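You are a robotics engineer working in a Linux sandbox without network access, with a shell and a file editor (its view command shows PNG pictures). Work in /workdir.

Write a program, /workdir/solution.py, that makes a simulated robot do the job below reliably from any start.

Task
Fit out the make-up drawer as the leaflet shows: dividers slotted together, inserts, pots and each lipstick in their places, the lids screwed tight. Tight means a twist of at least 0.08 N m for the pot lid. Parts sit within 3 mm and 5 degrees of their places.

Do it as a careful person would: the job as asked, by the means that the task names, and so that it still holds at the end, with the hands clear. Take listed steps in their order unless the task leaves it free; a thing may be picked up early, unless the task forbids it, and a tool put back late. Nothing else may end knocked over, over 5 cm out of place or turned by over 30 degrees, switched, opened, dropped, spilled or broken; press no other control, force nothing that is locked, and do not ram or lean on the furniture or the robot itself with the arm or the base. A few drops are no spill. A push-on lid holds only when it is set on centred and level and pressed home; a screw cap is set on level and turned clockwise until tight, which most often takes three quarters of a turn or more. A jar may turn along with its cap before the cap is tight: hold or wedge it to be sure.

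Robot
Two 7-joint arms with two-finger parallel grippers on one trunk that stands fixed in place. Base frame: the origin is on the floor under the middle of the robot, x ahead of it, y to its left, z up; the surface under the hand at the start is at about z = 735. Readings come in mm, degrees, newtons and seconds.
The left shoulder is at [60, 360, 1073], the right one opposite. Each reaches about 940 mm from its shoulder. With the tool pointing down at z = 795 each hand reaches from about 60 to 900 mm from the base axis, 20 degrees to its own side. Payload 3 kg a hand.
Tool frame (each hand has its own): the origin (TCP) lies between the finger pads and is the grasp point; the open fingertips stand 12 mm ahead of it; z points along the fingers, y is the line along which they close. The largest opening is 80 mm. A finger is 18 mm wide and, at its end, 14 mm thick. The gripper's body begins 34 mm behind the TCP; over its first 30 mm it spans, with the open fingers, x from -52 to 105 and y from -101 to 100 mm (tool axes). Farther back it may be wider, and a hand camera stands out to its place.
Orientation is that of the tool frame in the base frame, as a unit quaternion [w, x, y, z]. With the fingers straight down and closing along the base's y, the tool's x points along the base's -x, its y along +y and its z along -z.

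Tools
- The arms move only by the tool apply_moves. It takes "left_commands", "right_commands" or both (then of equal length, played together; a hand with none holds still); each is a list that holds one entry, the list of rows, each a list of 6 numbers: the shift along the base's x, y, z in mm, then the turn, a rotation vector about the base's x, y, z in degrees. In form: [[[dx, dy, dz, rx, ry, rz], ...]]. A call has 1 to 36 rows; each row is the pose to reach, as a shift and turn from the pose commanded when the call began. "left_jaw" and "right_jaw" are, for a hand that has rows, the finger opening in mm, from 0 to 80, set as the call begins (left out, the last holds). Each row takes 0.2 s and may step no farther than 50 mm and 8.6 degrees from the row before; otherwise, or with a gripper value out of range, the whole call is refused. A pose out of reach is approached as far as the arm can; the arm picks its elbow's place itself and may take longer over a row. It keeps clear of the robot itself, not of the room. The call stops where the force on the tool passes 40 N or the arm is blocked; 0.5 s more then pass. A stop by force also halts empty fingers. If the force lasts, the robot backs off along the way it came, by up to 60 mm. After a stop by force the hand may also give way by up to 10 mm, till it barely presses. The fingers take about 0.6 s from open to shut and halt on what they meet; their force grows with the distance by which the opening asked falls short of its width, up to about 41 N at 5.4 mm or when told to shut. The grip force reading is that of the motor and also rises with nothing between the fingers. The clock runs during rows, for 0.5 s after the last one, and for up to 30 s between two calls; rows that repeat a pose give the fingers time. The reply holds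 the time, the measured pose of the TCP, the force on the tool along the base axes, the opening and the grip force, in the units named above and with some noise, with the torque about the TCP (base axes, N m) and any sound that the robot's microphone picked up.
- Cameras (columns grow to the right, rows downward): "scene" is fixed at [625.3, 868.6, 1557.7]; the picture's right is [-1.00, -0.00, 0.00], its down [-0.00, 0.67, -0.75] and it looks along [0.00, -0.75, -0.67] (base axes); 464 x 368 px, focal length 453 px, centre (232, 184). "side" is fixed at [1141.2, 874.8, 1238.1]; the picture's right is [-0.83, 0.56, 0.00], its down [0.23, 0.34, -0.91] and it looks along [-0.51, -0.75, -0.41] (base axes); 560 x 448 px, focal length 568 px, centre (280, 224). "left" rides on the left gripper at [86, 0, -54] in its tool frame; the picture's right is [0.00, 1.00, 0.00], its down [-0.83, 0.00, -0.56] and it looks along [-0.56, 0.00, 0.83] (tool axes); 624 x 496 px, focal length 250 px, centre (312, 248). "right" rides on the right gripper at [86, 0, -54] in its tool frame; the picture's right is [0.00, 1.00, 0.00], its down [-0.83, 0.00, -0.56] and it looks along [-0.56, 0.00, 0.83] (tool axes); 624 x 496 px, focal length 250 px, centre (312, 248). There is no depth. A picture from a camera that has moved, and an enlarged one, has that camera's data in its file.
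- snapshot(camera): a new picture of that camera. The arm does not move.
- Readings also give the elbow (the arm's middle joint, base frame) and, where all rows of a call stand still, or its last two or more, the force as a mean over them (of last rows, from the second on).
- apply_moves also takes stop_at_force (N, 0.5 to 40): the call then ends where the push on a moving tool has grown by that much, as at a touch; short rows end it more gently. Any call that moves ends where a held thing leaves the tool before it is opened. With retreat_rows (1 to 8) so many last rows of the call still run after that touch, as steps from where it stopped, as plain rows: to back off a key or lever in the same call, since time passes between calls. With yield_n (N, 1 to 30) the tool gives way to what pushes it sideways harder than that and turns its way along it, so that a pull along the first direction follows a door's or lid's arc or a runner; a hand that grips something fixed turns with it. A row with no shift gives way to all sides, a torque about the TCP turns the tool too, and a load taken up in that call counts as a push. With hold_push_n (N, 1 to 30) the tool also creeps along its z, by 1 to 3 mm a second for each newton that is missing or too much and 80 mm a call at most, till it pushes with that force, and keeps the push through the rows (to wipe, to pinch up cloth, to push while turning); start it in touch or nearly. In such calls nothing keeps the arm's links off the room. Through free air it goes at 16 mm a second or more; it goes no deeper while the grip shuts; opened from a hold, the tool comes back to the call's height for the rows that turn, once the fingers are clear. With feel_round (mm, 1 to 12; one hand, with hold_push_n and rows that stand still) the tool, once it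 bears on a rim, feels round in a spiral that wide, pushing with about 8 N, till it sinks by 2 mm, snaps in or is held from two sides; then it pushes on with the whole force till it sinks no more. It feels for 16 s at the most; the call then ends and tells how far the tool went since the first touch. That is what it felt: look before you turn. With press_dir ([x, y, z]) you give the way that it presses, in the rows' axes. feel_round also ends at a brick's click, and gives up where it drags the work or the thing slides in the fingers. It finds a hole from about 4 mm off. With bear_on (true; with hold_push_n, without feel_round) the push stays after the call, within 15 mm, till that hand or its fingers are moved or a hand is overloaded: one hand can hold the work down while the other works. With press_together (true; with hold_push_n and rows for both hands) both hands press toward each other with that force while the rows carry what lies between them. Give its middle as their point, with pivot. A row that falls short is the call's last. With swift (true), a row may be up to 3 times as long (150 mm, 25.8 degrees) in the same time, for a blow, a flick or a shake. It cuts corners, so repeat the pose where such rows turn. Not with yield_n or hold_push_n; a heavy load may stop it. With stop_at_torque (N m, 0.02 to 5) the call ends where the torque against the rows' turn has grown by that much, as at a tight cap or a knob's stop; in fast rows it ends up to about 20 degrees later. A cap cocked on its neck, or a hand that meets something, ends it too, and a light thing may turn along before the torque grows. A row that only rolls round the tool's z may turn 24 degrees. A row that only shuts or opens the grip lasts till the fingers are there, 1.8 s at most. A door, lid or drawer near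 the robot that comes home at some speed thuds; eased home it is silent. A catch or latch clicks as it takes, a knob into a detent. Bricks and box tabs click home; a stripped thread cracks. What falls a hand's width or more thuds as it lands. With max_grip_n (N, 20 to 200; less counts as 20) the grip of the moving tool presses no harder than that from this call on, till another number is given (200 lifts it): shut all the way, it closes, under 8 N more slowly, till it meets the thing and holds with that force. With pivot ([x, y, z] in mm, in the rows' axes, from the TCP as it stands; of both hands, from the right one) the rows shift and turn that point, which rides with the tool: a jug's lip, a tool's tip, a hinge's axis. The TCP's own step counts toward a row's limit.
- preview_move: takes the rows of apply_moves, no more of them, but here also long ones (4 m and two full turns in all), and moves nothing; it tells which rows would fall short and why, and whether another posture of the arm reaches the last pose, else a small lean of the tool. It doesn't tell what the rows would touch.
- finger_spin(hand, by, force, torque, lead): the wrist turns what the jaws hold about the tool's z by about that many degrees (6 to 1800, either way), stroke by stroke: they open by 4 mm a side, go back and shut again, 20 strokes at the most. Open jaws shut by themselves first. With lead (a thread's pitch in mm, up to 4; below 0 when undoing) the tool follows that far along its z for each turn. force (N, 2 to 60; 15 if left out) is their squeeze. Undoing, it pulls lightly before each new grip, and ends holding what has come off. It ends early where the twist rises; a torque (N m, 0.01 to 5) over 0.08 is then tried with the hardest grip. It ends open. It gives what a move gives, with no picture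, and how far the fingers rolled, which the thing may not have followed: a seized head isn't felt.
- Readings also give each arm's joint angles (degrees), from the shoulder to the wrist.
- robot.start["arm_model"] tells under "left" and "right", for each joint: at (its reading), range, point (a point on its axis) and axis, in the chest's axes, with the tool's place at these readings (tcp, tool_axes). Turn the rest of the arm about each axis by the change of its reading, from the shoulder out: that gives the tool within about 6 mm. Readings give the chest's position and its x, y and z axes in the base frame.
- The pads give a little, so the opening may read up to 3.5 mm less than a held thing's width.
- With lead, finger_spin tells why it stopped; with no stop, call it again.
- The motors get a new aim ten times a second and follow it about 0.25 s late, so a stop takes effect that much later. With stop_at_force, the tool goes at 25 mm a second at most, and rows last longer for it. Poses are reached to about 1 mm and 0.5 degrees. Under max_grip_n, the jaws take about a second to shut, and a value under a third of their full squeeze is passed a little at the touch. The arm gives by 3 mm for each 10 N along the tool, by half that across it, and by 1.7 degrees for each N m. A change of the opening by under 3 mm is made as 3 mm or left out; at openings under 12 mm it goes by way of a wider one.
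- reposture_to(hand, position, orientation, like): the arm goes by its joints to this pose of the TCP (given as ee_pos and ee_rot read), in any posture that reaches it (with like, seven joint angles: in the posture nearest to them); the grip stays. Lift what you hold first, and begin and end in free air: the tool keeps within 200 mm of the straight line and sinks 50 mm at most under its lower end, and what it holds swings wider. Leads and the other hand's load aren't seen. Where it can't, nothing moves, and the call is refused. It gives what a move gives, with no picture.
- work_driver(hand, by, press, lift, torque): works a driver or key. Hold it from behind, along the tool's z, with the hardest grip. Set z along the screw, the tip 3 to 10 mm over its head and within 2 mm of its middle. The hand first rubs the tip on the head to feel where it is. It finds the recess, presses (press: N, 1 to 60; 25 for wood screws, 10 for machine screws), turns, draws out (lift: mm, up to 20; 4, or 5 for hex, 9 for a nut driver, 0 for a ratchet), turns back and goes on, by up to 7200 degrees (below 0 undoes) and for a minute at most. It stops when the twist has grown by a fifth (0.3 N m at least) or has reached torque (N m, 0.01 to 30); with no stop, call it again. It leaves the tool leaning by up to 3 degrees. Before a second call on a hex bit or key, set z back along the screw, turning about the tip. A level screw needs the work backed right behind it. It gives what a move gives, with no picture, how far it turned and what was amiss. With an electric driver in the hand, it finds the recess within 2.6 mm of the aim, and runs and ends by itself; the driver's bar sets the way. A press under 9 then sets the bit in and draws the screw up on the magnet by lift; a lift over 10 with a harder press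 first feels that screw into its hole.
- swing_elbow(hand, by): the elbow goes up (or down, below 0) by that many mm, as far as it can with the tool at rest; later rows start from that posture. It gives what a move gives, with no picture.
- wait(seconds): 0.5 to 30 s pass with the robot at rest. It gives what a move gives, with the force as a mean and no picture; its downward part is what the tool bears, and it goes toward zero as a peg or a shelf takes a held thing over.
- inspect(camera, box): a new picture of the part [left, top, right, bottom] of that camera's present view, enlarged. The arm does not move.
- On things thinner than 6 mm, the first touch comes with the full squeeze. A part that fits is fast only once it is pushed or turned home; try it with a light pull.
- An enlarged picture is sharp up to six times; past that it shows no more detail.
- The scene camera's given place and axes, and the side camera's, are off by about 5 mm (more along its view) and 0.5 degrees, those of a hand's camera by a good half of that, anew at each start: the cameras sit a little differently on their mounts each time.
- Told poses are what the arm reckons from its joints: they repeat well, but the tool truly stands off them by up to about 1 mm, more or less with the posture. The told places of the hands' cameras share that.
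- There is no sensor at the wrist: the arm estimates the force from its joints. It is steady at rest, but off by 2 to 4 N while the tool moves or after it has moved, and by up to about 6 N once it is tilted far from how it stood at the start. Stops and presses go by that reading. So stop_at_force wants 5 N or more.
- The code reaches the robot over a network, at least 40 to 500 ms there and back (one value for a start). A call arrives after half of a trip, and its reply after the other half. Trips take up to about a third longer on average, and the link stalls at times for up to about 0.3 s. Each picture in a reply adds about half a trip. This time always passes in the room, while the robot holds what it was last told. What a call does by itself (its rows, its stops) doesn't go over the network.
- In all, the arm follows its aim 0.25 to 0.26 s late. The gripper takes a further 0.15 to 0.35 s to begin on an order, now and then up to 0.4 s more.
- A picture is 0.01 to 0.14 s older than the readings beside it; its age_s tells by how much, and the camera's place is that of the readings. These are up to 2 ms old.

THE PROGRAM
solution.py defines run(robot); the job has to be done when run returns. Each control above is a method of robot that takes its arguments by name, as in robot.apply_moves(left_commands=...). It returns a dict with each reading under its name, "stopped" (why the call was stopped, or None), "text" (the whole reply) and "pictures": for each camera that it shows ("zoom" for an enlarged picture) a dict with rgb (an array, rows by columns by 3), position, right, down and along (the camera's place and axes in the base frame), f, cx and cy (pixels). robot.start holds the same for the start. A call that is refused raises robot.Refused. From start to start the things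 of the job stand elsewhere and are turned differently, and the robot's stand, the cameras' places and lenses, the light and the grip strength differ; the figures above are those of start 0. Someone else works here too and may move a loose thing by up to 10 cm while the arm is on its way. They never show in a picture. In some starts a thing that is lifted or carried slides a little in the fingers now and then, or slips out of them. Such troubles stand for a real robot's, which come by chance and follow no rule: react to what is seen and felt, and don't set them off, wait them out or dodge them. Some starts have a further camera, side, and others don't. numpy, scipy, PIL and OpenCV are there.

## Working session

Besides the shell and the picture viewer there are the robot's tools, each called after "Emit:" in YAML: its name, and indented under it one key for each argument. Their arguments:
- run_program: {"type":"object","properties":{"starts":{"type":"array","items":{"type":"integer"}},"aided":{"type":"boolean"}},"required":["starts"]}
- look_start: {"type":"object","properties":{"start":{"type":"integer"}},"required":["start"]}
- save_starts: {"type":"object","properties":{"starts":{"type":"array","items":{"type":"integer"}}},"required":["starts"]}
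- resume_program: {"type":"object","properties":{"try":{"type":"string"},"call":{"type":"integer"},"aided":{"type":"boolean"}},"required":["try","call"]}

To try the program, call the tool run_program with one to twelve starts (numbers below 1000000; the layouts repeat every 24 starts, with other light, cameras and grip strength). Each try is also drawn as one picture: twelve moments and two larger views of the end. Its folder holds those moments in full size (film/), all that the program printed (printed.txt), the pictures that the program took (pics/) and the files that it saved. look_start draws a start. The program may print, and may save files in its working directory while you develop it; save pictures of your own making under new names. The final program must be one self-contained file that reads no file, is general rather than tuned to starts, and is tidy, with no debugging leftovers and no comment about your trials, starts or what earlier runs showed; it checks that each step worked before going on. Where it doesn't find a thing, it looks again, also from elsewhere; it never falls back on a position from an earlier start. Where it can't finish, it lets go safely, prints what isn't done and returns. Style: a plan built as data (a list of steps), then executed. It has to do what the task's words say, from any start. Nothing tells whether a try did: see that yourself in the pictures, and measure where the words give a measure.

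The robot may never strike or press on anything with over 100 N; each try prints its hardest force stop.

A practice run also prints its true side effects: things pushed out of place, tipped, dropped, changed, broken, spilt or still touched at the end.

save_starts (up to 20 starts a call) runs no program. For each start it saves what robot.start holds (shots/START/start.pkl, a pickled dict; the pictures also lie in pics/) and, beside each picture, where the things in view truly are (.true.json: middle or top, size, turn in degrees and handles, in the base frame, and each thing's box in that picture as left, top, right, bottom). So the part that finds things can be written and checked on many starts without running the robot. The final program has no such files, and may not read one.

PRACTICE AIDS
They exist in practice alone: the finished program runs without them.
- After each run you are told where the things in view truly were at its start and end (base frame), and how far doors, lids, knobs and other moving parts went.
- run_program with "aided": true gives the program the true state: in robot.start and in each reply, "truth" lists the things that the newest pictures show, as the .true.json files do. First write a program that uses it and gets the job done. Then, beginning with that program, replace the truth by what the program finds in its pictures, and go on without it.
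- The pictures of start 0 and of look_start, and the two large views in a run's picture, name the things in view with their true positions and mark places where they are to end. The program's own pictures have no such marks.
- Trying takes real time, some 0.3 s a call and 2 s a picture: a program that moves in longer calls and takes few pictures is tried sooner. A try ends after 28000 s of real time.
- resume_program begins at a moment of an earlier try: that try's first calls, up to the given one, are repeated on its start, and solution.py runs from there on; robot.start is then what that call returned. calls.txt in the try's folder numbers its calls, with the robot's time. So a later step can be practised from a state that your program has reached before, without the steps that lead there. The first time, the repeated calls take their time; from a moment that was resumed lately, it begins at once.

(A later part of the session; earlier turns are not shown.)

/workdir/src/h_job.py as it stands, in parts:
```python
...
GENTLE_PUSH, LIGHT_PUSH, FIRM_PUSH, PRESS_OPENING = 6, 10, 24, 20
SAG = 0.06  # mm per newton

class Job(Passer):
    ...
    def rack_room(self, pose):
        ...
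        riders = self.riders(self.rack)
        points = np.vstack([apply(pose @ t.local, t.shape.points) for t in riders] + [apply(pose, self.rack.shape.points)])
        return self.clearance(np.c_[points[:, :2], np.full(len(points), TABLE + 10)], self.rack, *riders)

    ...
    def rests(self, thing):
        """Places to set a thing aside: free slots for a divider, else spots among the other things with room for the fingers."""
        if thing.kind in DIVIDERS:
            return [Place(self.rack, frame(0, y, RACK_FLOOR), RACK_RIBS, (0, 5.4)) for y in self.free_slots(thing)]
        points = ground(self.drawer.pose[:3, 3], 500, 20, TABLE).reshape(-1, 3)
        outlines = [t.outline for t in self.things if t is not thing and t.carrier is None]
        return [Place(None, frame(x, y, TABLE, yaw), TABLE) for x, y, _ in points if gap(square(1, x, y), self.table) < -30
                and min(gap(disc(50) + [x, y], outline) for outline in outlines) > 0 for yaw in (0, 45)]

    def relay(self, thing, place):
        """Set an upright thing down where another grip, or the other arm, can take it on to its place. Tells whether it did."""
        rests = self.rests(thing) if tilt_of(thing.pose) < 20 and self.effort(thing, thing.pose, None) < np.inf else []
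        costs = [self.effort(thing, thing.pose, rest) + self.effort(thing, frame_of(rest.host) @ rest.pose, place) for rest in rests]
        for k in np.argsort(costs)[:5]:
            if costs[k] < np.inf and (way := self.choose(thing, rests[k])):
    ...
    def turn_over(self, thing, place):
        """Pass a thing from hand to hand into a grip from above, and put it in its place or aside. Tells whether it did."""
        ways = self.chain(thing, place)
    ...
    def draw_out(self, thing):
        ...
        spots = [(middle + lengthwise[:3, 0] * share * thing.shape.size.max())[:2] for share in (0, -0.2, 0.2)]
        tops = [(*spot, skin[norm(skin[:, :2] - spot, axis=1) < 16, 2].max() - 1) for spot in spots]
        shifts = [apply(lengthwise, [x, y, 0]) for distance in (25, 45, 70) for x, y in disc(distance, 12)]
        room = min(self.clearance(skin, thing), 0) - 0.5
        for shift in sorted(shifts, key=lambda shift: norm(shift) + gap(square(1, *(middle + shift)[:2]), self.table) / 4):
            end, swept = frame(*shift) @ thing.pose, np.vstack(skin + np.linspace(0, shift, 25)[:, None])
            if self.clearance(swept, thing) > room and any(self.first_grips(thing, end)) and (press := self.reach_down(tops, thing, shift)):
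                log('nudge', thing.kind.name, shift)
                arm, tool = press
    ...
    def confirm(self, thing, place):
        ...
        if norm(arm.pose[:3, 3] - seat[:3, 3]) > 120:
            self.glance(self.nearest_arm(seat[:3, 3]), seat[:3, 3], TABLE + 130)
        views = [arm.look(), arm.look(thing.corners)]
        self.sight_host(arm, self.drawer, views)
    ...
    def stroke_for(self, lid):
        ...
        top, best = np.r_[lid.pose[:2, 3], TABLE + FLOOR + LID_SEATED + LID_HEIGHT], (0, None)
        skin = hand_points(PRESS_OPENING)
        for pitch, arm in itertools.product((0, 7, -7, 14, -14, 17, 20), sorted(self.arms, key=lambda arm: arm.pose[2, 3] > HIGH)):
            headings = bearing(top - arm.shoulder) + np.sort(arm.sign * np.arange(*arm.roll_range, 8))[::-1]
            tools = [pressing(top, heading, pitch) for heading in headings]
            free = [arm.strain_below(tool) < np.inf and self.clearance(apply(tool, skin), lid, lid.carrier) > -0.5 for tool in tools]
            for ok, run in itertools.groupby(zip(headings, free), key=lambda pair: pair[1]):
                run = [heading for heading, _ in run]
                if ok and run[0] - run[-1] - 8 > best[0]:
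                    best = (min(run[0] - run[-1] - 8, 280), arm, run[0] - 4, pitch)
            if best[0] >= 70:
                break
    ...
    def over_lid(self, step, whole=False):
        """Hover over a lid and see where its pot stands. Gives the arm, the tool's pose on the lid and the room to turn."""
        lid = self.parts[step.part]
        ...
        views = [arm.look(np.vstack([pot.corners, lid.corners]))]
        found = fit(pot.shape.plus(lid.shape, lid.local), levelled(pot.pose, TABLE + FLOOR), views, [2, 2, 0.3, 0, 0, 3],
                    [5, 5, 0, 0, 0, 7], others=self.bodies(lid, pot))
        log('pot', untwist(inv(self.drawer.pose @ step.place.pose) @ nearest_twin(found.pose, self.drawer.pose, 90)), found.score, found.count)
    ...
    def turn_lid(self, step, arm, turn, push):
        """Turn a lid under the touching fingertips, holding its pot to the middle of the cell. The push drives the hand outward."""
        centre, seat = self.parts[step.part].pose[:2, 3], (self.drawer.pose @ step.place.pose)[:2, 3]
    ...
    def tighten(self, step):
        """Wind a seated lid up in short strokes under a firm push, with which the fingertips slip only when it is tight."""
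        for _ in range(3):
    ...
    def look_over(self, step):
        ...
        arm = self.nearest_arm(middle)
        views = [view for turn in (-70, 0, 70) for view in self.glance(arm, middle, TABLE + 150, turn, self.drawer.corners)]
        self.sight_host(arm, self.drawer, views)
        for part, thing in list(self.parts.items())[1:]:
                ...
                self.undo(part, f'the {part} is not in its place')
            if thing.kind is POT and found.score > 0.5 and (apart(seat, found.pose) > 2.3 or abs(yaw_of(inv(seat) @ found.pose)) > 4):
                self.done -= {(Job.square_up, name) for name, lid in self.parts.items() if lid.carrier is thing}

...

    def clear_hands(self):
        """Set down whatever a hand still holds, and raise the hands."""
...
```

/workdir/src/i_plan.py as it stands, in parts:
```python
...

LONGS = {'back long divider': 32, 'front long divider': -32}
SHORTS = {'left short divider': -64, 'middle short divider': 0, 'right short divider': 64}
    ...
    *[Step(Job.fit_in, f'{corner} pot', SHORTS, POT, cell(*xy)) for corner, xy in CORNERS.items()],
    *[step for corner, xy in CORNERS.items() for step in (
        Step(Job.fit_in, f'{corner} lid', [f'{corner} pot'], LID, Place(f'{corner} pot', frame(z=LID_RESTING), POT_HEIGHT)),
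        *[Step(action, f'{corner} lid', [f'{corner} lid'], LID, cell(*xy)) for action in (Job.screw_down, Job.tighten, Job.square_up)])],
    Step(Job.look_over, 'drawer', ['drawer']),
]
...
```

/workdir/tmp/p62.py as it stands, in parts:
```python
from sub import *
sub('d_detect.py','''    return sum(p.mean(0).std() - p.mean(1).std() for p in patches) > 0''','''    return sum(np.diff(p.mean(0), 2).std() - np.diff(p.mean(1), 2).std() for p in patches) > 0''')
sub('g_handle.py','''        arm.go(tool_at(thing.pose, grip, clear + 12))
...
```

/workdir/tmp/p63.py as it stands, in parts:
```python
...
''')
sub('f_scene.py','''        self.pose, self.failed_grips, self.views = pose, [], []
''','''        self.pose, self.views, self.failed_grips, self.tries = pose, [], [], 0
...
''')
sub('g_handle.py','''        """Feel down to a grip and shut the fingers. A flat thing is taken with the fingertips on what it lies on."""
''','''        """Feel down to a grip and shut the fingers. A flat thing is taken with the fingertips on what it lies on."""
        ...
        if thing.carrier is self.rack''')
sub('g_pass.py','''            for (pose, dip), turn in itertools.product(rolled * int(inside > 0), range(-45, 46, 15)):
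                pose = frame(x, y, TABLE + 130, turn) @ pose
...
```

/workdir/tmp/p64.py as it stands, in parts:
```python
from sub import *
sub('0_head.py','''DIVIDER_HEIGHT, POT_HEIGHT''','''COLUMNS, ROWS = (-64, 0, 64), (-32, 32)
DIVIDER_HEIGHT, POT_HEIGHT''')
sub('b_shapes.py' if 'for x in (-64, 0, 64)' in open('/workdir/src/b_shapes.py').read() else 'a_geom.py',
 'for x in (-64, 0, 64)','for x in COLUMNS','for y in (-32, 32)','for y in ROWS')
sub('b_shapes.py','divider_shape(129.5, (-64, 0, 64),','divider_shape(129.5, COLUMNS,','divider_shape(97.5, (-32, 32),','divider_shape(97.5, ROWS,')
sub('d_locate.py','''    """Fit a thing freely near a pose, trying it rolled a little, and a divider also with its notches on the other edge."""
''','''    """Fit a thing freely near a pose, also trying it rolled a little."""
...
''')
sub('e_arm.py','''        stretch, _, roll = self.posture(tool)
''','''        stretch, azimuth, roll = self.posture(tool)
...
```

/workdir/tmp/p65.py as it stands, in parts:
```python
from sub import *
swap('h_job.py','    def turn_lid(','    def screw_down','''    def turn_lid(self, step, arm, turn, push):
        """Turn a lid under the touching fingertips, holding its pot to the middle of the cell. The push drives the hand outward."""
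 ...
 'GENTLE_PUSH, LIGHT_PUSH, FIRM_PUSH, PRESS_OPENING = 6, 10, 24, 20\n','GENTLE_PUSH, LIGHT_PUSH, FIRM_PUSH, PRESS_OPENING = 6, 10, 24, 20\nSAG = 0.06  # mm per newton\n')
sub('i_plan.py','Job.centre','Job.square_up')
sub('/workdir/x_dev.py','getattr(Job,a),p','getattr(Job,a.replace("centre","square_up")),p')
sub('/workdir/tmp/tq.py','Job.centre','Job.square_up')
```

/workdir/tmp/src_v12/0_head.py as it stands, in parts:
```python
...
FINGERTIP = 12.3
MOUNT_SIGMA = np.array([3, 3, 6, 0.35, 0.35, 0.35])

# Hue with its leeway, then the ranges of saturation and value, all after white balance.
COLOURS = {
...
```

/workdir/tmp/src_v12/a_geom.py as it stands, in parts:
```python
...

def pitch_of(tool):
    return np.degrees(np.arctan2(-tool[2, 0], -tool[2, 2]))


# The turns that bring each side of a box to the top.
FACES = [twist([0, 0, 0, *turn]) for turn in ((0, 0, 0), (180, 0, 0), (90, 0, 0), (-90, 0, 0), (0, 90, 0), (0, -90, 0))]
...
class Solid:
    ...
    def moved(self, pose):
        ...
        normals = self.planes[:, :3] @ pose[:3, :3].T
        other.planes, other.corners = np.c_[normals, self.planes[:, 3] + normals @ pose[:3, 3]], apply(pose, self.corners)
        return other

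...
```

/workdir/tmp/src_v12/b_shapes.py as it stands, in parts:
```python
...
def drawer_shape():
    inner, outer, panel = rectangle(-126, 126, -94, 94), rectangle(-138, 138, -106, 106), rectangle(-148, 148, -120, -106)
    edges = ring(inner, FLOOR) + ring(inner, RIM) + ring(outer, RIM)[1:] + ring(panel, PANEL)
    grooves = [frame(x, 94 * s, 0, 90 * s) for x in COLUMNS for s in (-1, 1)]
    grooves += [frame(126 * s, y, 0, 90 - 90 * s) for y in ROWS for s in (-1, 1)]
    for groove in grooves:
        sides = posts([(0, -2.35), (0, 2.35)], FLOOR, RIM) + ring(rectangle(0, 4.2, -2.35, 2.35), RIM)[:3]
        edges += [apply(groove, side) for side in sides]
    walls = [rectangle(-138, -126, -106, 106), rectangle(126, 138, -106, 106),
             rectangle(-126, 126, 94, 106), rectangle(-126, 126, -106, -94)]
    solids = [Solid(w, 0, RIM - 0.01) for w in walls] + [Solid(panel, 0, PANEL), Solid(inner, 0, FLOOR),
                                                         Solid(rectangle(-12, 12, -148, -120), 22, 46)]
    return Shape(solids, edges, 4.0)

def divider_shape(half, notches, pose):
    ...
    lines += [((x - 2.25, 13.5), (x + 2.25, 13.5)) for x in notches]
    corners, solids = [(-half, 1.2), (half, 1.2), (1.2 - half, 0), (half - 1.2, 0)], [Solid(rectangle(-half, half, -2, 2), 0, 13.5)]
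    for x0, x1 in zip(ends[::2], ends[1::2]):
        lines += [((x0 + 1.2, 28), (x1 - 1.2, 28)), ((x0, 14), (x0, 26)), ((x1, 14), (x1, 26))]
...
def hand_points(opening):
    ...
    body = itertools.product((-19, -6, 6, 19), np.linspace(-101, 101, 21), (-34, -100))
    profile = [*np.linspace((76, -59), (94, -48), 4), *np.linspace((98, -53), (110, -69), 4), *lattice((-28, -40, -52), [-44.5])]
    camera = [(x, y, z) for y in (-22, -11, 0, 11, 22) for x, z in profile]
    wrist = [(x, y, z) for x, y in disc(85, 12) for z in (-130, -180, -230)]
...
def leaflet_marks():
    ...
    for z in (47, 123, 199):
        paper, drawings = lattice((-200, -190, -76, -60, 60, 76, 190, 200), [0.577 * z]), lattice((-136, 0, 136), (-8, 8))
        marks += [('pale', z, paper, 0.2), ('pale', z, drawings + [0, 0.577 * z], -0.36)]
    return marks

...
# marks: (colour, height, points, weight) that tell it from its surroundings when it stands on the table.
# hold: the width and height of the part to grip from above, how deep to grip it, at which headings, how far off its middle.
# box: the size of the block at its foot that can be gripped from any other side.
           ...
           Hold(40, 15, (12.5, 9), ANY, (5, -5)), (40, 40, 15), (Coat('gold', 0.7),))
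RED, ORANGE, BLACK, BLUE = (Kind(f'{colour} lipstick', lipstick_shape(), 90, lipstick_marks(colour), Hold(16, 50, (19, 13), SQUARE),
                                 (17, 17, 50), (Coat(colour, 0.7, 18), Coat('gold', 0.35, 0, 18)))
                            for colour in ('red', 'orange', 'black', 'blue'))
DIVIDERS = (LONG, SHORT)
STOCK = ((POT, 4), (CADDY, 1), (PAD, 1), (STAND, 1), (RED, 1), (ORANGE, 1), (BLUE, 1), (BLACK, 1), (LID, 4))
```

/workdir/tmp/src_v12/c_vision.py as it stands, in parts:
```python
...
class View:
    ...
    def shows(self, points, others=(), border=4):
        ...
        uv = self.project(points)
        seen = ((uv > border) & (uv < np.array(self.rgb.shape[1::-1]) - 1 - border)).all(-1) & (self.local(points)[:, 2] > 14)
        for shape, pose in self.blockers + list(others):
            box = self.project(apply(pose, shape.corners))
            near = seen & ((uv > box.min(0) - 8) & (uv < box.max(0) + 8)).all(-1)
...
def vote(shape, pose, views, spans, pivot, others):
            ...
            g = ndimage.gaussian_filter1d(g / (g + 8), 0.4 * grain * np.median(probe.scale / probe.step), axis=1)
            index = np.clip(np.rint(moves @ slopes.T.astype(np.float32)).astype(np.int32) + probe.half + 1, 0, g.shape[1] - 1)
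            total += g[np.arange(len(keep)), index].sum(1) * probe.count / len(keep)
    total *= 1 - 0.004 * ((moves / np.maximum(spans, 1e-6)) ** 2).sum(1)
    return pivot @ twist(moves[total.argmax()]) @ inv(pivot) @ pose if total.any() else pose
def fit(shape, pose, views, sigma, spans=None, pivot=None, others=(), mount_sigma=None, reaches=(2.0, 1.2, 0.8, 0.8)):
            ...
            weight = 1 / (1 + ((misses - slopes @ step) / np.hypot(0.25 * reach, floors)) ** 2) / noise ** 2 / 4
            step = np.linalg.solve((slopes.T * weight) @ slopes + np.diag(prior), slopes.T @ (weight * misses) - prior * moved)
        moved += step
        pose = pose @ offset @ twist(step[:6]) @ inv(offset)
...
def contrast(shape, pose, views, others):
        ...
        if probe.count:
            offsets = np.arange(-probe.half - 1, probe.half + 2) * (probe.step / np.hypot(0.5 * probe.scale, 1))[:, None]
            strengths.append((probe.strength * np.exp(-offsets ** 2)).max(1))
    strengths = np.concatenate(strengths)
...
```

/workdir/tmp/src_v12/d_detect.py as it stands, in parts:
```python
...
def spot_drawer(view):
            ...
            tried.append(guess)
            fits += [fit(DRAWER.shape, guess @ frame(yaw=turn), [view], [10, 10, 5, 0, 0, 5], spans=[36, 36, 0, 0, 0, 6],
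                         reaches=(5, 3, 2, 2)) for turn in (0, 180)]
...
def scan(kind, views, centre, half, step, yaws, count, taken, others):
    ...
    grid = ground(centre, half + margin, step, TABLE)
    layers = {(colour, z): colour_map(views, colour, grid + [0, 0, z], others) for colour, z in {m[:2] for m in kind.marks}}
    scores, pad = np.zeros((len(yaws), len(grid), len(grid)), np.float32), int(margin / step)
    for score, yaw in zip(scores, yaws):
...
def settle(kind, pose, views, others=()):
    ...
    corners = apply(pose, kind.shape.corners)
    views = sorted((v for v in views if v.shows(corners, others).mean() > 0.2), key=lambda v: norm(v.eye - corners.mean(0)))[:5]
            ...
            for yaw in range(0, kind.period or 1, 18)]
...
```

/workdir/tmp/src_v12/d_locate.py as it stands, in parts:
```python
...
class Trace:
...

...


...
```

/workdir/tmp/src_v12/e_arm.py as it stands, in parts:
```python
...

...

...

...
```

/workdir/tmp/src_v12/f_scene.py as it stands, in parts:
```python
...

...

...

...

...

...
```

```bash
cd /workdir && cp -r src tmp/src_v13 && cat > tmp/p66.py <<'EOF'
from sub import *
sub('a_geom.py',
"""        other.planes, other.corners = np.c_[normals, self.planes[:, 3] + normals @ pose[:3, 3]], apply(pose, self.corners)
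""","""        other.planes = np.c_[normals, self.planes[:, 3] + normals @ pose[:3, 3]]
        other.corners = apply(pose, self.corners)
""")
sub('b_shapes.py',
"""    inner, outer, panel = rectangle(-126, 126, -94, 94), rectangle(-138, 138, -106, 106), rectangle(-148, 148, -120, -106)
""","""    inner, outer = rectangle(-126, 126, -94, 94), rectangle(-138, 138, -106, 106)
    panel, knob = rectangle(-148, 148, -120, -106), rectangle(-12, 12, -148, -120)
""",
"""[Solid(panel, 0, PANEL), Solid(inner, 0, FLOOR),
                                                         Solid(rectangle(-12, 12, -148, -120), 22, 46)]
""","""[Solid(panel, 0, PANEL), Solid(inner, 0, FLOOR)]
    solids.append(Solid(knob, 22, 46))
""",
"""    corners, solids = [(-half, 1.2), (half, 1.2), (1.2 - half, 0), (half - 1.2, 0)], [Solid(rectangle(-half, half, -2, 2), 0, 13.5)]
""","""    corners = [(-half, 1.2), (half, 1.2), (1.2 - half, 0), (half - 1.2, 0)]
    solids = [Solid(rectangle(-half, half, -2, 2), 0, 13.5)]
""",
"""*np.linspace((98, -53), (110, -69), 4), *lattice""","""*np.linspace((98, -53), (110, -69), 4),
               *lattice""",
"""        paper, drawings = lattice((-200, -190, -76, -60, 60, 76, 190, 200), [0.577 * z]), lattice((-136, 0, 136), (-8, 8))
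        marks += [('pale', z, paper, 0.2), ('pale', z, drawings + [0, 0.577 * z], -0.36)]
""","""        paper = lattice((-200, -190, -76, -60, 60, 76, 190, 200), [0.577 * z])
        drawings = lattice((-136, 0, 136), (-8, 8)) + [0, 0.577 * z]
        marks += [('pale', z, paper, 0.2), ('pale', z, drawings, -0.36)]
""",
"# hold: the width and height of the part to grip from above, how deep to grip it, at which headings, how far off its middle.",
"# hold: the width and top of the part to grip from above, how deep to grip, at which headings, how far off its middle.",
"""RED, ORANGE, BLACK, BLUE = (Kind(f'{colour} lipstick', lipstick_shape(), 90, lipstick_marks(colour), Hold(16, 50, (19, 13), SQUARE),
                                 (17, 17, 50), (Coat(colour, 0.7, 18), Coat('gold', 0.35, 0, 18)))
                            for colour in ('red', 'orange', 'black', 'blue'))
""","""RED, ORANGE, BLACK, BLUE = (
    Kind(f'{colour} lipstick', lipstick_shape(), 90, lipstick_marks(colour),
         Hold(16, 50, (19, 13), SQUARE), (17, 17, 50), (Coat(colour, 0.7, 18), Coat('gold', 0.35, 0, 18)))
    for colour in ('red', 'orange', 'black', 'blue'))
""")
sub('c_vision.py',
""" - 1 - border)).all(-1) & (self.local(points)[:, 2] > 14)
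""",""" - 1 - border)).all(-1)
        seen &= self.local(points)[:, 2] > 14
""",
"""            index = np.clip(np.rint(moves @ slopes.T.astype(np.float32)).astype(np.int32) + probe.half + 1, 0, g.shape[1] - 1)
            total += g[np.arange(len(keep)), index].sum(1) * probe.count / len(keep)
""","""            index = np.rint(moves @ slopes.T.astype(np.float32)).astype(np.int32) + probe.half + 1
            total += g[np.arange(len(keep)), index.clip(0, g.shape[1] - 1, out=index)].sum(1) * probe.count / len(keep)
""",
"""np.diag(prior), slopes.T @ (weight""","""np.diag(prior),
                                   slopes.T @ (weight""",
"""            offsets = np.arange(-probe.half - 1, probe.half + 2) * (probe.step / np.hypot(0.5 * probe.scale, 1))[:, None]
""","""            spacing = probe.step / np.hypot(0.5 * probe.scale, 1)
            offsets = np.arange(-probe.half - 1, probe.half + 2) * spacing[:, None]
""")
sub('d_detect.py',
"""[10, 10, 5, 0, 0, 5], spans=[36, 36, 0, 0, 0, 6],""","""[10, 10, 5, 0, 0, 5], [36, 36, 0, 0, 0, 6],""",
"""    layers = {(colour, z): colour_map(views, colour, grid + [0, 0, z], others) for colour, z in {m[:2] for m in kind.marks}}
""","""    levels = {mark[:2] for mark in kind.marks}
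    layers = {(colour, z): colour_map(views, colour, grid + [0, 0, z], others) for colour, z in levels}
""",
"""    views = sorted((v for v in views if v.shows(corners, others).mean() > 0.2), key=lambda v: norm(v.eye - corners.mean(0)))[:5]
""","""    views = [view for view in views if view.shows(corners, others).mean() > 0.2]
    views = sorted(views, key=lambda view: norm(view.eye - corners.mean(0)))[:5]
""")
sub('d_locate.py',
"What a view tells of a body that is not among the known ones: the odds that each pixel shows each of its coats.",
"What a view tells of a body that is not among the known ones: the odds that a pixel shows each of its coats.",
"""            on_bodies = np.array(ndimage.mean(like, labels, np.unique(labels)))[np.searchsorted(np.unique(labels), labels)]
""","""            on_bodies = np.array(ndimage.mean(like, labels, present))[np.searchsorted(present, labels)]
""",
"""        labels = fronts.argmax(0).reshape(size[::-1])
""","""        labels = fronts.argmax(0).reshape(size[::-1])
        present = np.unique(labels)
""",
"""        q = (points - self.view.eye.astype(np.float32)) @ self.view.pose[:3, :3].astype(np.float32)
        u, v = ((q[..., k] * self.view.focal / np.maximum(q[..., 2], 1) + self.view.centre[k] + 0.5) / 4 for k in (0, 1))
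""","""        view = self.view
        q = (points - view.eye.astype(np.float32)) @ view.pose[:3, :3].astype(np.float32)
        u, v = ((q[..., k] * view.focal / np.maximum(q[..., 2], 1) + view.centre[k] + 0.5) / 4 for k in (0, 1))
""",
"""    turn = np.degrees(2 * span / shape.size.max())
    return fit(shape.plain, pose, views, [3, 3, 0, 0, 0, 5], [span, span, 0, 0, 0, turn], frame(*apply(pose, shape.middle)), others)
""","""    turn, pivot = np.degrees(2 * span / shape.size.max()), frame(*apply(pose, shape.middle))
    return fit(shape.plain, pose, views, [3, 3, 0, 0, 0, 5], [span, span, 0, 0, 0, turn], pivot, others)
""",
"""        found = max((fit(shape, start @ inv(middle), views, [3, 3, 3, 6, 6, 6], spans, start, others) for start in starts), key=merit_of)
""","""        fits = [fit(shape, start @ inv(middle), views, LOOSE_SIGMA, spans, start, others) for start in starts]
        found = max(fits, key=merit_of)
""",
"""        lines = [(0, edge, -inward * up)] + [(2 * np.sign(side), edge + inward * depth, abs(side)) for depth in (3, 7, 11)]
        for y, z, facing in lines:
""","""        on_face = [(2 * np.sign(side), edge + inward * depth, abs(side)) for depth in (3, 7, 11)]
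        for y, z, facing in [(0, edge, -inward * up)] + on_face:
""",
"""        self.skin, self.coated = skin - kind.shape.middle, [(coat.low <= skin[:, 2]) & (skin[:, 2] < coat.high) for coat in kind.coats]
""","""        self.skin = skin - kind.shape.middle
        self.coated = [(coat.low <= skin[:, 2]) & (skin[:, 2] < coat.high) for coat in kind.coats]
""",
"""            lean = Rotation.from_rotvec(random.normal(0, 0.35, (count, 3)) * [1, 1, 0] * (random.random((count, 1)) < 0.5))
            turns = (lean * Rotation.from_rotvec(random.random((count, 1)) * [0, 0, 2 * np.pi])).as_matrix() @ face[:3, :3]
""","""            leans = random.normal(0, 0.35, (count, 3)) * [1, 1, 0] * (random.random((count, 1)) < 0.5)
            yaws = random.random((count, 1)) * [0, 0, 2 * np.pi]
            turns = (Rotation.from_rotvec(leans) * Rotation.from_rotvec(yaws)).as_matrix() @ face[:3, :3]
""",
"""        starts = [pose @ middle @ flip @ frame(yaw=yaw) @ inv(middle) for pose in guesses for flip in FACES[:2] for yaw in yaws]
""","""        starts = [pose @ middle @ flip @ frame(yaw=yaw) @ inv(middle)
                  for pose, flip, yaw in itertools.product(guesses, FACES[:2], yaws)]
""",
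"""        free = [fit(shape.plain, start, self.views, [3, 3, 3, 6, 6, 6], None, start @ middle, self.bodies, reaches=(4, 3, 2, 1.2, 0.8))
                for start in starts]
""","""        free = [fit(shape.plain, start, self.views, LOOSE_SIGMA, None, start @ middle, self.bodies,
                    reaches=(4, 3, 2, 1.2, 0.8)) for start in starts]
""",
"""            return found._replace(pose=max(flips, key=lambda pose: notch_evidence(self.kind, pose, self.views, self.bodies)))
""","""            evidence = [notch_evidence(self.kind, pose, self.views, self.bodies) for pose in flips]
            return found._replace(pose=flips[np.argmax(evidence)])
""")
sub('0_head.py',"MOUNT_SIGMA = np.array([3, 3, 6, 0.35, 0.35, 0.35])\n","MOUNT_SIGMA = np.array([3, 3, 6, 0.35, 0.35, 0.35])\nLOOSE_SIGMA = np.array([3, 3, 3, 6, 6, 6])\n")
sub('e_arm.py',
"""    Each move ends a little beside the place that was asked for. stray tells by how much, from the mean over the last moves.
""","""    Each move ends a little beside the place that was asked for. stray is the mean of that over the last moves.
""",
"The places that come with the pictures lie a little beside those that the readings give. bias tells by how much.",
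"The places that come with the pictures lie a little beside those of the readings. bias tells by how much.",
"""        self.force = np.array(reply[self.side + '_wrist_force'])
""","""        self.force = np.array(reply[self.side + '_wrist_force'])  # DEV
""",
"""            before = self.elbow
""","""            before = self.elbow  # DEV
""",
"""        poses = self.line(self.aim if start is None else start, target, max(step, norm(target[:3, 3] - self.pose[:3, 3]) / 30), 2.0)
""","""        step = max(step, norm(target[:3, 3] - self.pose[:3, 3]) / 30)
        poses = self.line(self.aim if start is None else start, target, step, 2.0)
""")
sub('f_scene.py',
"Rise, cross over at the lowest height that clears everything, even if a held divider should swing, and come down.",
"Rise, cross at the lowest height that clears everything, even if a held divider swings, and come down.",
"""            skin = np.vstack([skin] + [apply(twist([0, 0, 0, 0, swing, 0]) @ held.local, held.shape.corners) for swing in (-35, 35)])
""","""            swung = [twist([0, 0, 0, 0, swing, 0]) @ held.local for swing in (-35, 35)]
            skin = np.vstack([skin] + [apply(pose, held.shape.corners) for pose in swung])
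""",
"""        return scan(kind, views, self.drawer.pose[:3, 3], half, step, yaws, count, [t.outline for t in self.things], big)
""","""        taken = [t.outline for t in self.things]
        return scan(kind, views, self.drawer.pose[:3, 3], half, step, yaws, count, taken, big)
""",
"""        self.rack.pose = self.rack_home = self.fit_holder(self.rack, pose, views, [3, 3, 0, 0, 0, 2], [12, 12, 0, 0, 0, 4]).pose
""","""        found = self.fit_holder(self.rack, pose, views, [3, 3, 0, 0, 0, 2], [12, 12, 0, 0, 0, 4])
        self.rack.pose = self.rack_home = found.pose
""",
"""        starts = [levelled(host.pose, TABLE) @ frame(x, y, 0, yaw) for x, y in lattice(*[np.arange(-radius, radius + 1, 30)] * 2)
""","""        ticks = np.arange(-radius, radius + 1, 30)
        starts = [levelled(host.pose, TABLE) @ frame(x, y, 0, yaw) for x, y in lattice(ticks, ticks)
""",
"""        self.drawer = self.leaflet = self.rack = None
""","""        self.drawer = self.leaflet = self.rack = self.rack_home = self.table = None
""",
'''    """A thing on the table. It rides along with its carrier, which is an arm, another thing or nothing."""
''','''    """A thing on the table. It rides along with its carrier, which is an arm, another thing or nothing.

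    Once it is held, way tells how, gripped how it sat in the hand, and origin which arm took it up, and where."""
''',
"""        self.pose, self.views, self.failed_grips, self.tries = pose, [], [], 0
""","""        self.pose, self.views, self.failed_grips, self.tries = pose, [], [], 0
        self.way = self.gripped = self.origin = None
""",
'''    """The two arms and all that is known of the things around them."""
''','''    """The two arms and all that is known of the things around them. table is the outline of what stood on it."""
''')
sub('g_handle.py',
"""# A place for a thing: its host (None: the table), its pose in the host, the height there of the first edge that it has to
# pass on the way down,""","""# A place for a thing: its host (None: the table), its pose in the host, the height there of the first edge that it has
# to pass on the way down,""",
"# A grip: the tool's pose and the side that it comes from, both in the thing's frame, the width and depth held, and its pitch.",
"# A grip: the tool's pose and the side that it comes from, in the thing's frame, the width and depth held, its pitch.",
"The grips on a block from its other sides. A plate can also be taken from above anywhere along it, or aslant by its edges.",
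"The grips on a block from its other sides. A plate can also be taken anywhere along its top, or aslant.",
"""            hold = Hold(size[k], size[2], (14, 8), (90 - 90 * k, 270 - 90 * k), np.linspace(-end, end, 2 * int(end / 24 + 0.9) + 1))
""","""            offsets = np.linspace(-end, end, 2 * int(end / 24 + 0.9) + 1)
            hold = Hold(size[k], size[2], (14, 8), (90 - 90 * k, 270 - 90 * k), offsets)
""",
"""                    offer(cost + way.arm.strain_below(leave) + abs(roll - way.arm.posture(leave)[2]) / 150, way._replace(goal=goal))
""","""                    winding = abs(roll - way.arm.posture(leave)[2])
                    offer(cost + way.arm.strain_below(leave) + winding / 150, way._replace(goal=goal))
""",
"for cost, way in itertools.islice(self.ways(thing, thing.pose, place, takings), 20):","for _, way in itertools.islice(self.ways(thing, thing.pose, place, takings), 20):",
"'cost', float(cost), 'at'","'cost', float(_), 'at'",
"""        if gone := self.gone([t for t in self.loose() if t is not thing and apart(t.pose, thing.pose) < 160], [arm.look()]):
""","""        around = [t for t in self.loose() if t is not thing and apart(t.pose, thing.pose) < 160]
        if gone := self.gone(around, [arm.look()]):
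""",
"""[12, 0, 0, 0, 0, 0], others=self.bodies(thing))""","""[12, 0, 0, 0, 0, 0],
                        others=self.bodies(thing))""",
"Measure where the held thing sits in the hand: as it was gripped, unless a slide fits better by more than the doubt.",
"Measure where the held thing sits in the hand: as gripped, unless a slide fits better beyond the doubt.",
"""        sigma, spans = ([0, 0.7, 0.3, 0.2, 0.2, 0.5], None) if thing.kind in DIVIDERS else ([1, 0.7, 0.7, 0.5, 1, 2], [2, 1, 0, 0, 0, 0])
""","""        if thing.kind in DIVIDERS:
            sigma, spans = [0, 0.7, 0.3, 0.2, 0.2, 0.5], None
        else:
            sigma, spans = [1, 0.7, 0.7, 0.5, 1, 2], [2, 1, 0, 0, 0, 0]
""",
"""        slides = [fit(thing.shape, pivot @ frame(z=-down) @ inv(pivot) @ start, views, np.maximum(sigma, [1, 0, 2.5, 0, 2.5, 0]),
                      [0, 1, 3, 0, 8, 0], pivot, others) for down in (-2, 2, 7, 12) if doubt < 1]
        best = max([firm] + slides, key=lambda f: contrast(thing.shape, f.pose, views, others) * (1 + doubt * (f is firm)))
""","""        slid = [pivot @ frame(z=-down) @ inv(pivot) @ start for down in (-2, 2, 7, 12) if doubt < 1]
        sigma = np.maximum(sigma, [1, 0, 2.5, 0, 2.5, 0])
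        fits = [firm] + [fit(thing.shape, pose, views, sigma, [0, 1, 3, 0, 8, 0], pivot, others) for pose in slid]
        best = max(fits, key=lambda f: contrast(thing.shape, f.pose, views, others) * (1 + doubt * (f is firm)))
""",
"""        arm.play(arm.line(arm.pose, raised(wide, 5), 3, 2)[-28:] + [raised(tool, dz) for dz in (4, 2.5, 1, 0)], stop_at_force=7)
""","""        descent = [raised(tool, dz) for dz in (4, 2.5, 1, 0)]
        arm.play(arm.line(arm.pose, raised(wide, 5), 3, 2)[-28:] + descent, stop_at_force=7)
""",
"Turn the drawer about the far one of two grooves till the near one, which the camera sees best, fits exactly.",
"Turn the drawer about the far one of two grooves till the near one, which is seen best, fits exactly.",
"Lower a held divider onto an edge, where it turns level in the fingers: its tilt cannot be seen from the hand.",
"Lower a held divider onto an edge, where it turns level in the fingers: the camera cannot see its tilt.")
sub('g_pass.py',
"""            if solid.depth(tool_at(np.eye(4), other, other_back), apply(tool_at(np.eye(4), grip, back), points)).max() > -4:
""","""            tool, other_tool = tool_at(np.eye(4), grip, back), tool_at(np.eye(4), other, other_back)
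            if solid.depth(other_tool, apply(tool, points)).max() > -4:
""",
"""in zip(rolled, dips) if abs(dip""","""in zip(rolled, dips)
                  if abs(dip""",
"""                strain = sum(way.arm.strain(tool_at(pose, way.grip, back), 30) for way in ways for back in (0, STAND_OFF))
""","""                strain = sum(way.arm.strain(tool_at(pose, way.grip, back), 30)
                             for way in ways for back in (0, STAND_OFF))
""",
"""            hands = [apply(tool_at(pose, way.grip, back), hand_points(80)) for way in ways for back in (0, 60, 120, STAND_OFF)]
            points = np.vstack(hands + [apply(pose, thing.shape.points)])
""","""            tools = [tool_at(pose, way.grip, back) for way in ways for back in (0, 60, 120, STAND_OFF)]
            points = np.vstack([apply(tool, hand_points(80)) for tool in tools] + [apply(pose, thing.shape.points)])
""",
"The easiest row of grips, in one hand after the other, that ends with a way to a place; None if there is none.",
"The easiest row of grips, in one hand after the other, that ends with a way to a place, or None.",
"""        tops, sides = top_grips(thing.shape, thing.kind.hold), side_grips(thing.shape, thing.kind.box, thing.kind.period)
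        nexts = {arm: [(6 + grip.cost, Way(arm, grip, grip.width + 12)) for grip in sides if grip.pitch == 0] for arm in self.arms}
        for arm, grip in itertools.product(self.arms, tops):
""","""        sides = [grip for grip in side_grips(thing.shape, thing.kind.box, thing.kind.period) if grip.pitch == 0]
        nexts = {arm: [(6 + grip.cost, Way(arm, grip, grip.width + 12)) for grip in sides] for arm in self.arms}
        for arm, grip in itertools.product(self.arms, top_grips(thing.shape, thing.kind.hold)):
""",
"""for swing in (0, -2.5, 2.5, -5, 5)]
                found = max((fit(thing.shape, pose, views, [2, 2, 1, 1, 1, 1], [4, 4, 0, 0, 0, 0], pivot, others) for pose in swung),
                            key=merit_of)
""","""for by in (0, -2.5, 2.5, -5, 5)]
                found = max((fit(thing.shape, pose, views, [2, 2, 1, 1, 1, 1], [4, 4, 0, 0, 0, 0], pivot, others)
                             for pose in swung), key=merit_of)
""","twist([0, 0, 0, 0, swing, 0]) @ thing.local","twist([0, 0, 0, 0, by, 0]) @ thing.local",
"square_up = twist","abreast = twist","@ square_up @","@ abreast @")
sub('h_job.py',
"""        points = np.vstack([apply(pose @ t.local, t.shape.points) for t in riders] + [apply(pose, self.rack.shape.points)])
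""","""        points = apply(pose, np.vstack([apply(t.local, t.shape.points) for t in riders] + [self.rack.shape.points]))
""",
"Places to set a thing aside: free slots for a divider, else spots among the other things with room for the fingers.",
"Places to set a thing aside: free slots for a divider, else spots on the table with room for the fingers.",
"""        return [Place(None, frame(x, y, TABLE, yaw), TABLE) for x, y, _ in points if gap(square(1, x, y), self.table) < -30
                and min(gap(disc(50) + [x, y], outline) for outline in outlines) > 0 for yaw in (0, 45)]
""","""        free = [(x, y) for x, y, _ in points if gap(square(1, x, y), self.table) < -30
                and min(gap(disc(50) + [x, y], outline) for outline in outlines) > 0]
        return [Place(None, frame(x, y, TABLE, yaw), TABLE) for x, y in free for yaw in (0, 45)]
""",
"Set an upright thing down where another grip, or the other arm, can take it on to its place. Tells whether it did.",
"Set an upright thing down where another grip or arm can take it on to its place. Tells whether it did.",
"""self.effort(thing, frame_of(rest.host) @ rest.pose, place) for rest in rests]""","""self.effort(thing, frame_of(rest.host) @ rest.pose, place)
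                 for rest in rests]""",
"Pass a thing from hand to hand into a grip from above, and put it in its place or aside. Tells whether it did.",
"Pass a thing from hand to hand into a grip from above, and put it in place or aside. Tells whether it did.",
"""        for shift in sorted(shifts, key=lambda shift: norm(shift) + gap(square(1, *(middle + shift)[:2]), self.table) / 4):
""","""        shifts.sort(key=lambda shift: norm(shift) + gap(square(1, *(middle + shift)[:2]), self.table) / 4)
        for shift in shifts:
""",
"""            if self.clearance(swept, thing) > room and any(self.first_grips(thing, end)) and (press := self.reach_down(tops, thing, shift)):
""","""            helps = self.clearance(swept, thing) > room and any(self.first_grips(thing, end))
            if helps and (press := self.reach_down(tops, thing, shift)):
""",
"""        tops = [(*spot, skin[norm(skin[:, :2] - spot, axis=1) < 16, 2].max() - 1) for spot in spots]
""","""        patches = [skin[norm(skin[:, :2] - spot, axis=1) < 16, 2] for spot in spots]
        tops = [(*spot, patch.max() - 1) for spot, patch in zip(spots, patches) if len(patch)]
""",
"""        skin = hand_points(PRESS_OPENING)
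        for pitch, arm in itertools.product((0, 7, -7, 14, -14, 17, 20), sorted(self.arms, key=lambda arm: arm.pose[2, 3] > HIGH)):
""","""        skin, arms = hand_points(PRESS_OPENING), sorted(self.arms, key=lambda arm: arm.pose[2, 3] > HIGH)
        for pitch, arm in itertools.product((0, 7, -7, 14, -14, 17, 20), arms):
""",
"""lid, lid.carrier) > -0.5 for tool in tools]""","""lid, lid.carrier) > -0.5
                    for tool in tools]""",
"Hover over a lid and see where its pot stands. Gives the arm, the tool's pose on the lid and the room to turn.",
"Hover over a lid and see where its pot stands. Gives the arm, the tool's pose on the lid, the room to turn.",
"""        found = fit(pot.shape.plus(lid.shape, lid.local), levelled(pot.pose, TABLE + FLOOR), views, [2, 2, 0.3, 0, 0, 3],
                    [5, 5, 0, 0, 0, 7], others""","""        found = fit(pot.shape.plus(lid.shape, lid.local), levelled(pot.pose, TABLE + FLOOR), views,
                    [2, 2, 0.3, 0, 0, 3], [5, 5, 0, 0, 0, 7], others""",
"Turn a lid under the touching fingertips, holding its pot to the middle of the cell. The push drives the hand outward.",
"Turn a lid under the touching fingertips, holding its pot to the middle of the cell.",
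"SAG = 0.06  # mm per newton","SAG = 0.06  # how far a push drives the hand away from its shoulder, in mm per newton",
"Wind a seated lid up in short strokes under a firm push, with which the fingertips slip only when it is tight.",
"Wind a seated lid up in short strokes under a firm push: the fingertips slip only when it is tight.",
"""        views = [view for turn in (-70, 0, 70) for view in self.glance(arm, middle, TABLE + 150, turn, self.drawer.corners)]
""","""        views = [v for turn in (-70, 0, 70) for v in self.glance(arm, middle, TABLE + 150, turn, self.drawer.corners)]
""",
"""            if thing.kind is POT and found.score > 0.5 and (apart(seat, found.pose) > 2.3 or abs(yaw_of(inv(seat) @ found.pose)) > 4):
""","""            askew = apart(seat, found.pose) > 2.3 or abs(yaw_of(inv(seat) @ found.pose)) > 4
            if thing.kind is POT and found.score > 0.5 and askew:
""",
"""            self.glance(self.nearest_arm(seat[:3, 3]), seat[:3, 3], TABLE + 130)
""","""            arm = self.nearest_arm(seat[:3, 3])
            self.glance(arm, seat[:3, 3], TABLE + 130)
""")
swap('h_job.py','    def clear_hands(',None,'''    def set_down(self, arm, thing):
        """Put down what a hand still holds: at a resting place, else where it was taken up, else on what is below."""
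        for _ in range(3):
            with suppress(Trouble, self.robot.Refused):
                if thing.carrier is arm and arm.jaws(0) > 1.5:
                    self.set_aside(thing)
        if thing.carrier is arm:
            with suppress(Trouble, self.robot.Refused):
                if arm.width > 1.5 and thing.origin[0] is arm:
                    self.travel(arm, raised(thing.origin[1], 25))
                if arm.width > 1.5:
                    arm.feel(raised(arm.pose, TABLE - 3 - thing.corners[:, 2].min()))
            log('LET GO', thing.kind.name, thing.pose[:3, 3] - [0, 0, TABLE])
            self.forget(thing)
            arm.jaws(max(thing.way.grip.width + 6, 13))

    def clear_hands(self):
        """Set down whatever the hands still hold, and raise them."""
        for arm in self.arms:
            with suppress(Trouble, self.robot.Refused):
                if thing := self.load(arm):
                    self.set_down(arm, thing)
            with suppress(Trouble, self.robot.Refused):
                if arm.pose[2, 3] < TABLE + 140:
                    arm.play(arm.line(arm.pose, at_height(arm.pose, TABLE + 150), 12))

    def attempt(self, step, again):
        """Try a step once. Whatever goes wrong, it is reported and the hands are left free for the next try."""
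        try:
            if again and self.parts:
                self.check_drawer()
            step.action(self, step)
            self.done.add((step.action, step.part))
        except Exception as trouble:
            print(f'{step.part}: {trouble}')
            log('TROUBLE', step.part, trouble if isinstance(trouble, Trouble) else traceback.format_exc())
            self.clear_hands()
''')
sub('i_plan.py',
"""    *[step for corner, xy in CORNERS.items() for step in (
        Step(Job.fit_in, f'{corner} lid', [f'{corner} pot'], LID, Place(f'{corner} pot', frame(z=LID_RESTING), POT_HEIGHT)),
        *[Step(action, f'{corner} lid', [f'{corner} lid'], LID, cell(*xy)) for action in (Job.screw_down, Job.tighten, Job.square_up)])],
""","""    *[step for corner, xy in CORNERS.items() for step in closing(f'{corner} pot', f'{corner} lid', cell(*xy))],
""",
"""LONGS = {""","""def closing(pot, lid, place):
    \"\"\"The steps that close a pot in its place.\"\"\"
    return [Step(Job.fit_in, lid, [pot], LID, Place(pot, frame(z=LID_RESTING), POT_HEIGHT)),
            *[Step(action, lid, [lid], LID, place) for action in (Job.screw_down, Job.tighten, Job.square_up)]]


LONGS = {""")
EOF
PYTHONPATH=. python3 tmp/p66.py && python3 mk.py && awk 'length>120' solution.py; cat > tmp/lint.py <<'EOF'
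import ast,collections,builtins,symtable
src=open('/workdir/solution.py').read(); T=ast.parse(src)
loads=collections.Counter(n.id for n in ast.walk(T) if isinstance(n,ast.Name) and isinstance(n.ctx,ast.Load))
attrs=collections.Counter(n.attr for n in ast.walk(T) if isinstance(n,ast.Attribute) and isinstance(n.ctx,ast.Load))
top=symtable.symtable(src,'s','exec'); G={s.get_name() for s in top.get_symbols() if s.is_assigned() or s.is_imported() or s.is_namespace()}
print('unused globals',[g for g in G if not loads[g]])
def walk(t):
    for s in t.get_symbols():
        if s.is_global() and s.get_name() not in G and not hasattr(builtins,s.get_name()): print('UNDEFINED',t.get_name(),s.get_name())
    for c in t.get_children(): walk(c)
walk(top)
for c in ast.walk(T):
    if isinstance(c,ast.ClassDef):
        for f in c.body:
            if isinstance(f,ast.FunctionDef) and not f.name.startswith('__') and not attrs[f.name]: print('unused method',c.name,f.name)
    if isinstance(c,ast.FunctionDef):
        L={n.id for n in ast.walk(c) if isinstance(n,ast.Name) and isinstance(n.ctx,ast.Load)}
        S={n.id for n in ast.walk(c) if isinstance(n,ast.Name) and isinstance(n.ctx,ast.Store)}|{a.arg for a in c.args.args}
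        if S-L-{'_','self'}: print('unused locals',c.name,S-L-{'_','self'})
        if S&G: print('shadows',c.name,S&G)
print('unread attrs',{n.attr for n in ast.walk(T) if isinstance(n,ast.Attribute) and isinstance(n.ctx,ast.Store) and not attrs[n.attr]})
EOF
python3 tmp/lint.py; python3 -c "
import solution as s; print(len(s.PLAN)); print([(p.action.__name__,p.part) for p in s.PLAN[16:23]])"
```

```text
2379 lines
        """Hover over a lid and see where its pot stands. Gives the arm, the tool's pose on the lid, the room to turn."""
unused globals ['pitch_of']
shadows frame {'x', 'y'}
shadows nearest_twin {'turn'}
shadows tool_pose {'x', 'y'}
shadows square {'x', 'y'}
shadows posts {'x', 'y'}
shadows drawer_shape {'x', 'grooves', 'y'}
shadows divider_shape {'x', 'y'}
shadows rack_shape {'y'}
shadows stand_shape {'x', 'y'}
shadows pad_shape {'y', 'x'}
shadows hand_points {'x', 'y'}
shadows lattice {'x', 'y'}
shadows rack_marks {'y', 'x'}
shadows fit {'step'}
shadows ground {'step', 'x', 'y'}
shadows spot_drawer {'x', 'turn', 'y'}
shadows white_of {'x', 'y'}
unused locals scan {'score'}
shadows scan {'step', 'kind'}
shadows settle {'kind'}
shadows refit {'turn'}
shadows polish {'kind', 'turn'}
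shadows notch_evidence {'x', 'kind', 'y'}
shadows grooves {'x', 'y'}
shadows cell {'x', 'y'}
shadows hole {'x', 'y'}
shadows run {'step', 'part'}
shadows __init__ {'step'}
shadows __init__ {'kind'}
shadows guesses {'step'}
shadows note {'x', 'y'}
shadows line {'step', 'turn'}
shadows commands {'turn'}
shadows go {'step', 'part'}
shadows unwind {'x', 'y'}
shadows feel {'step'}
shadows __init__ {'kind'}
shadows add {'kind'}
shadows viewpoint {'turn'}
shadows glance {'turn'}
shadows find_drawer {'x', 'y'}
shadows overview {'turn'}
shadows calibrate {'turn'}
shadows survey {'turn'}
shadows candidates {'step', 'kind'}
shadows find_rack {'y'}
shadows find {'kind'}
shadows take_stock {'kind'}
shadows search_host {'x', 'y'}
shadows free_slots {'y'}
shadows seek {'y', 'x', 'turn', 'kind'}
shadows admit {'x', 'kind', 'y'}
shadows seek_everywhere {'kind'}
shadows ways {'turn'}
shadows relook {'x', 'y'}
shadows line_up {'turn'}
shadows sight_groove {'y'}
shadows reach_down {'turn'}
shadows rub {'part', 'turn'}
shadows meetings {'x', 'turn', 'y'}
shadows survey_table {'step'}
shadows place_of {'step'}
shadows undo {'part'}
shadows rack_path {'kind', 'turn'}
shadows rests {'y', 'x'}
shadows draw_out {'x', 'y'}
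shadows supply {'kind'}
shadows fit_in {'step'}
shadows stroke_for {'run'}
shadows over_lid {'step'}
shadows turn_lid {'step', 'turn'}
shadows screw_down {'step'}
shadows tighten {'step'}
shadows square_up {'step'}
unused locals look_over {'step'}
shadows look_over {'step', 'part', 'turn'}
shadows attempt {'step'}
unread attrs set()
34
[('fit_in', 'front right pot'), ('fit_in', 'back left lid'), ('screw_down', 'back left lid'), ('tighten', 'back left lid'), ('square_up', 'back left lid'), ('fit_in', 'back right lid'), ('screw_down', 'back right lid')]
```

```bash
cd /workdir && cat > tmp/p67.py <<'EOF'
from sub import *
sub('a_geom.py','''def pitch_of(tool):
    return np.degrees(np.arctan2(-tool[2, 0], -tool[2, 2]))


''','')
open('/workdir/x_dev.py','a').write('def pitch_of(tool): return np.degrees(np.arctan2(-tool[2, 0], -tool[2, 2]))\n')
sub('b_shapes.py','    grooves = [frame','    mouths = [frame','    grooves += [frame','    mouths += [frame','for groove in grooves:','for mouth in mouths:','apply(groove, side)','apply(mouth, side)')
sub('h_job.py',"Hover over a lid and see where its pot stands. Gives the arm, the tool's pose on the lid, the room to turn.","Hover over a lid and see where its pot stands. Gives the arm, its pose on the lid and the room to turn.",
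"""            for ok, run in itertools.groupby(zip(headings, free), key=lambda pair: pair[1]):
                run = [heading for heading, _ in run]
                if ok and run[0] - run[-1] - 8 > best[0]:
                    best = (min(run[0] - run[-1] - 8, 280), arm, run[0] - 4, pitch)
""","""            for ok, group in itertools.groupby(zip(headings, free), key=itemgetter(1)):
                arc = [heading for heading, _ in group]
                if ok and arc[0] - arc[-1] - 8 > best[0]:
                    best = (min(arc[0] - arc[-1] - 8, 280), arm, arc[0] - 4, pitch)
""")
EOF
PYTHONPATH=. python3 tmp/p67.py && python3 mk.py && awk 'length>120' solution.py; python3 tmp/lint.py | grep -v shadows; python3 mk.py x_dev.py x_run.py
```

```text
2375 lines
unused globals ['run']
unused locals scan {'score'}
unused locals look_over {'step'}
unread attrs set()
2481 lines
```

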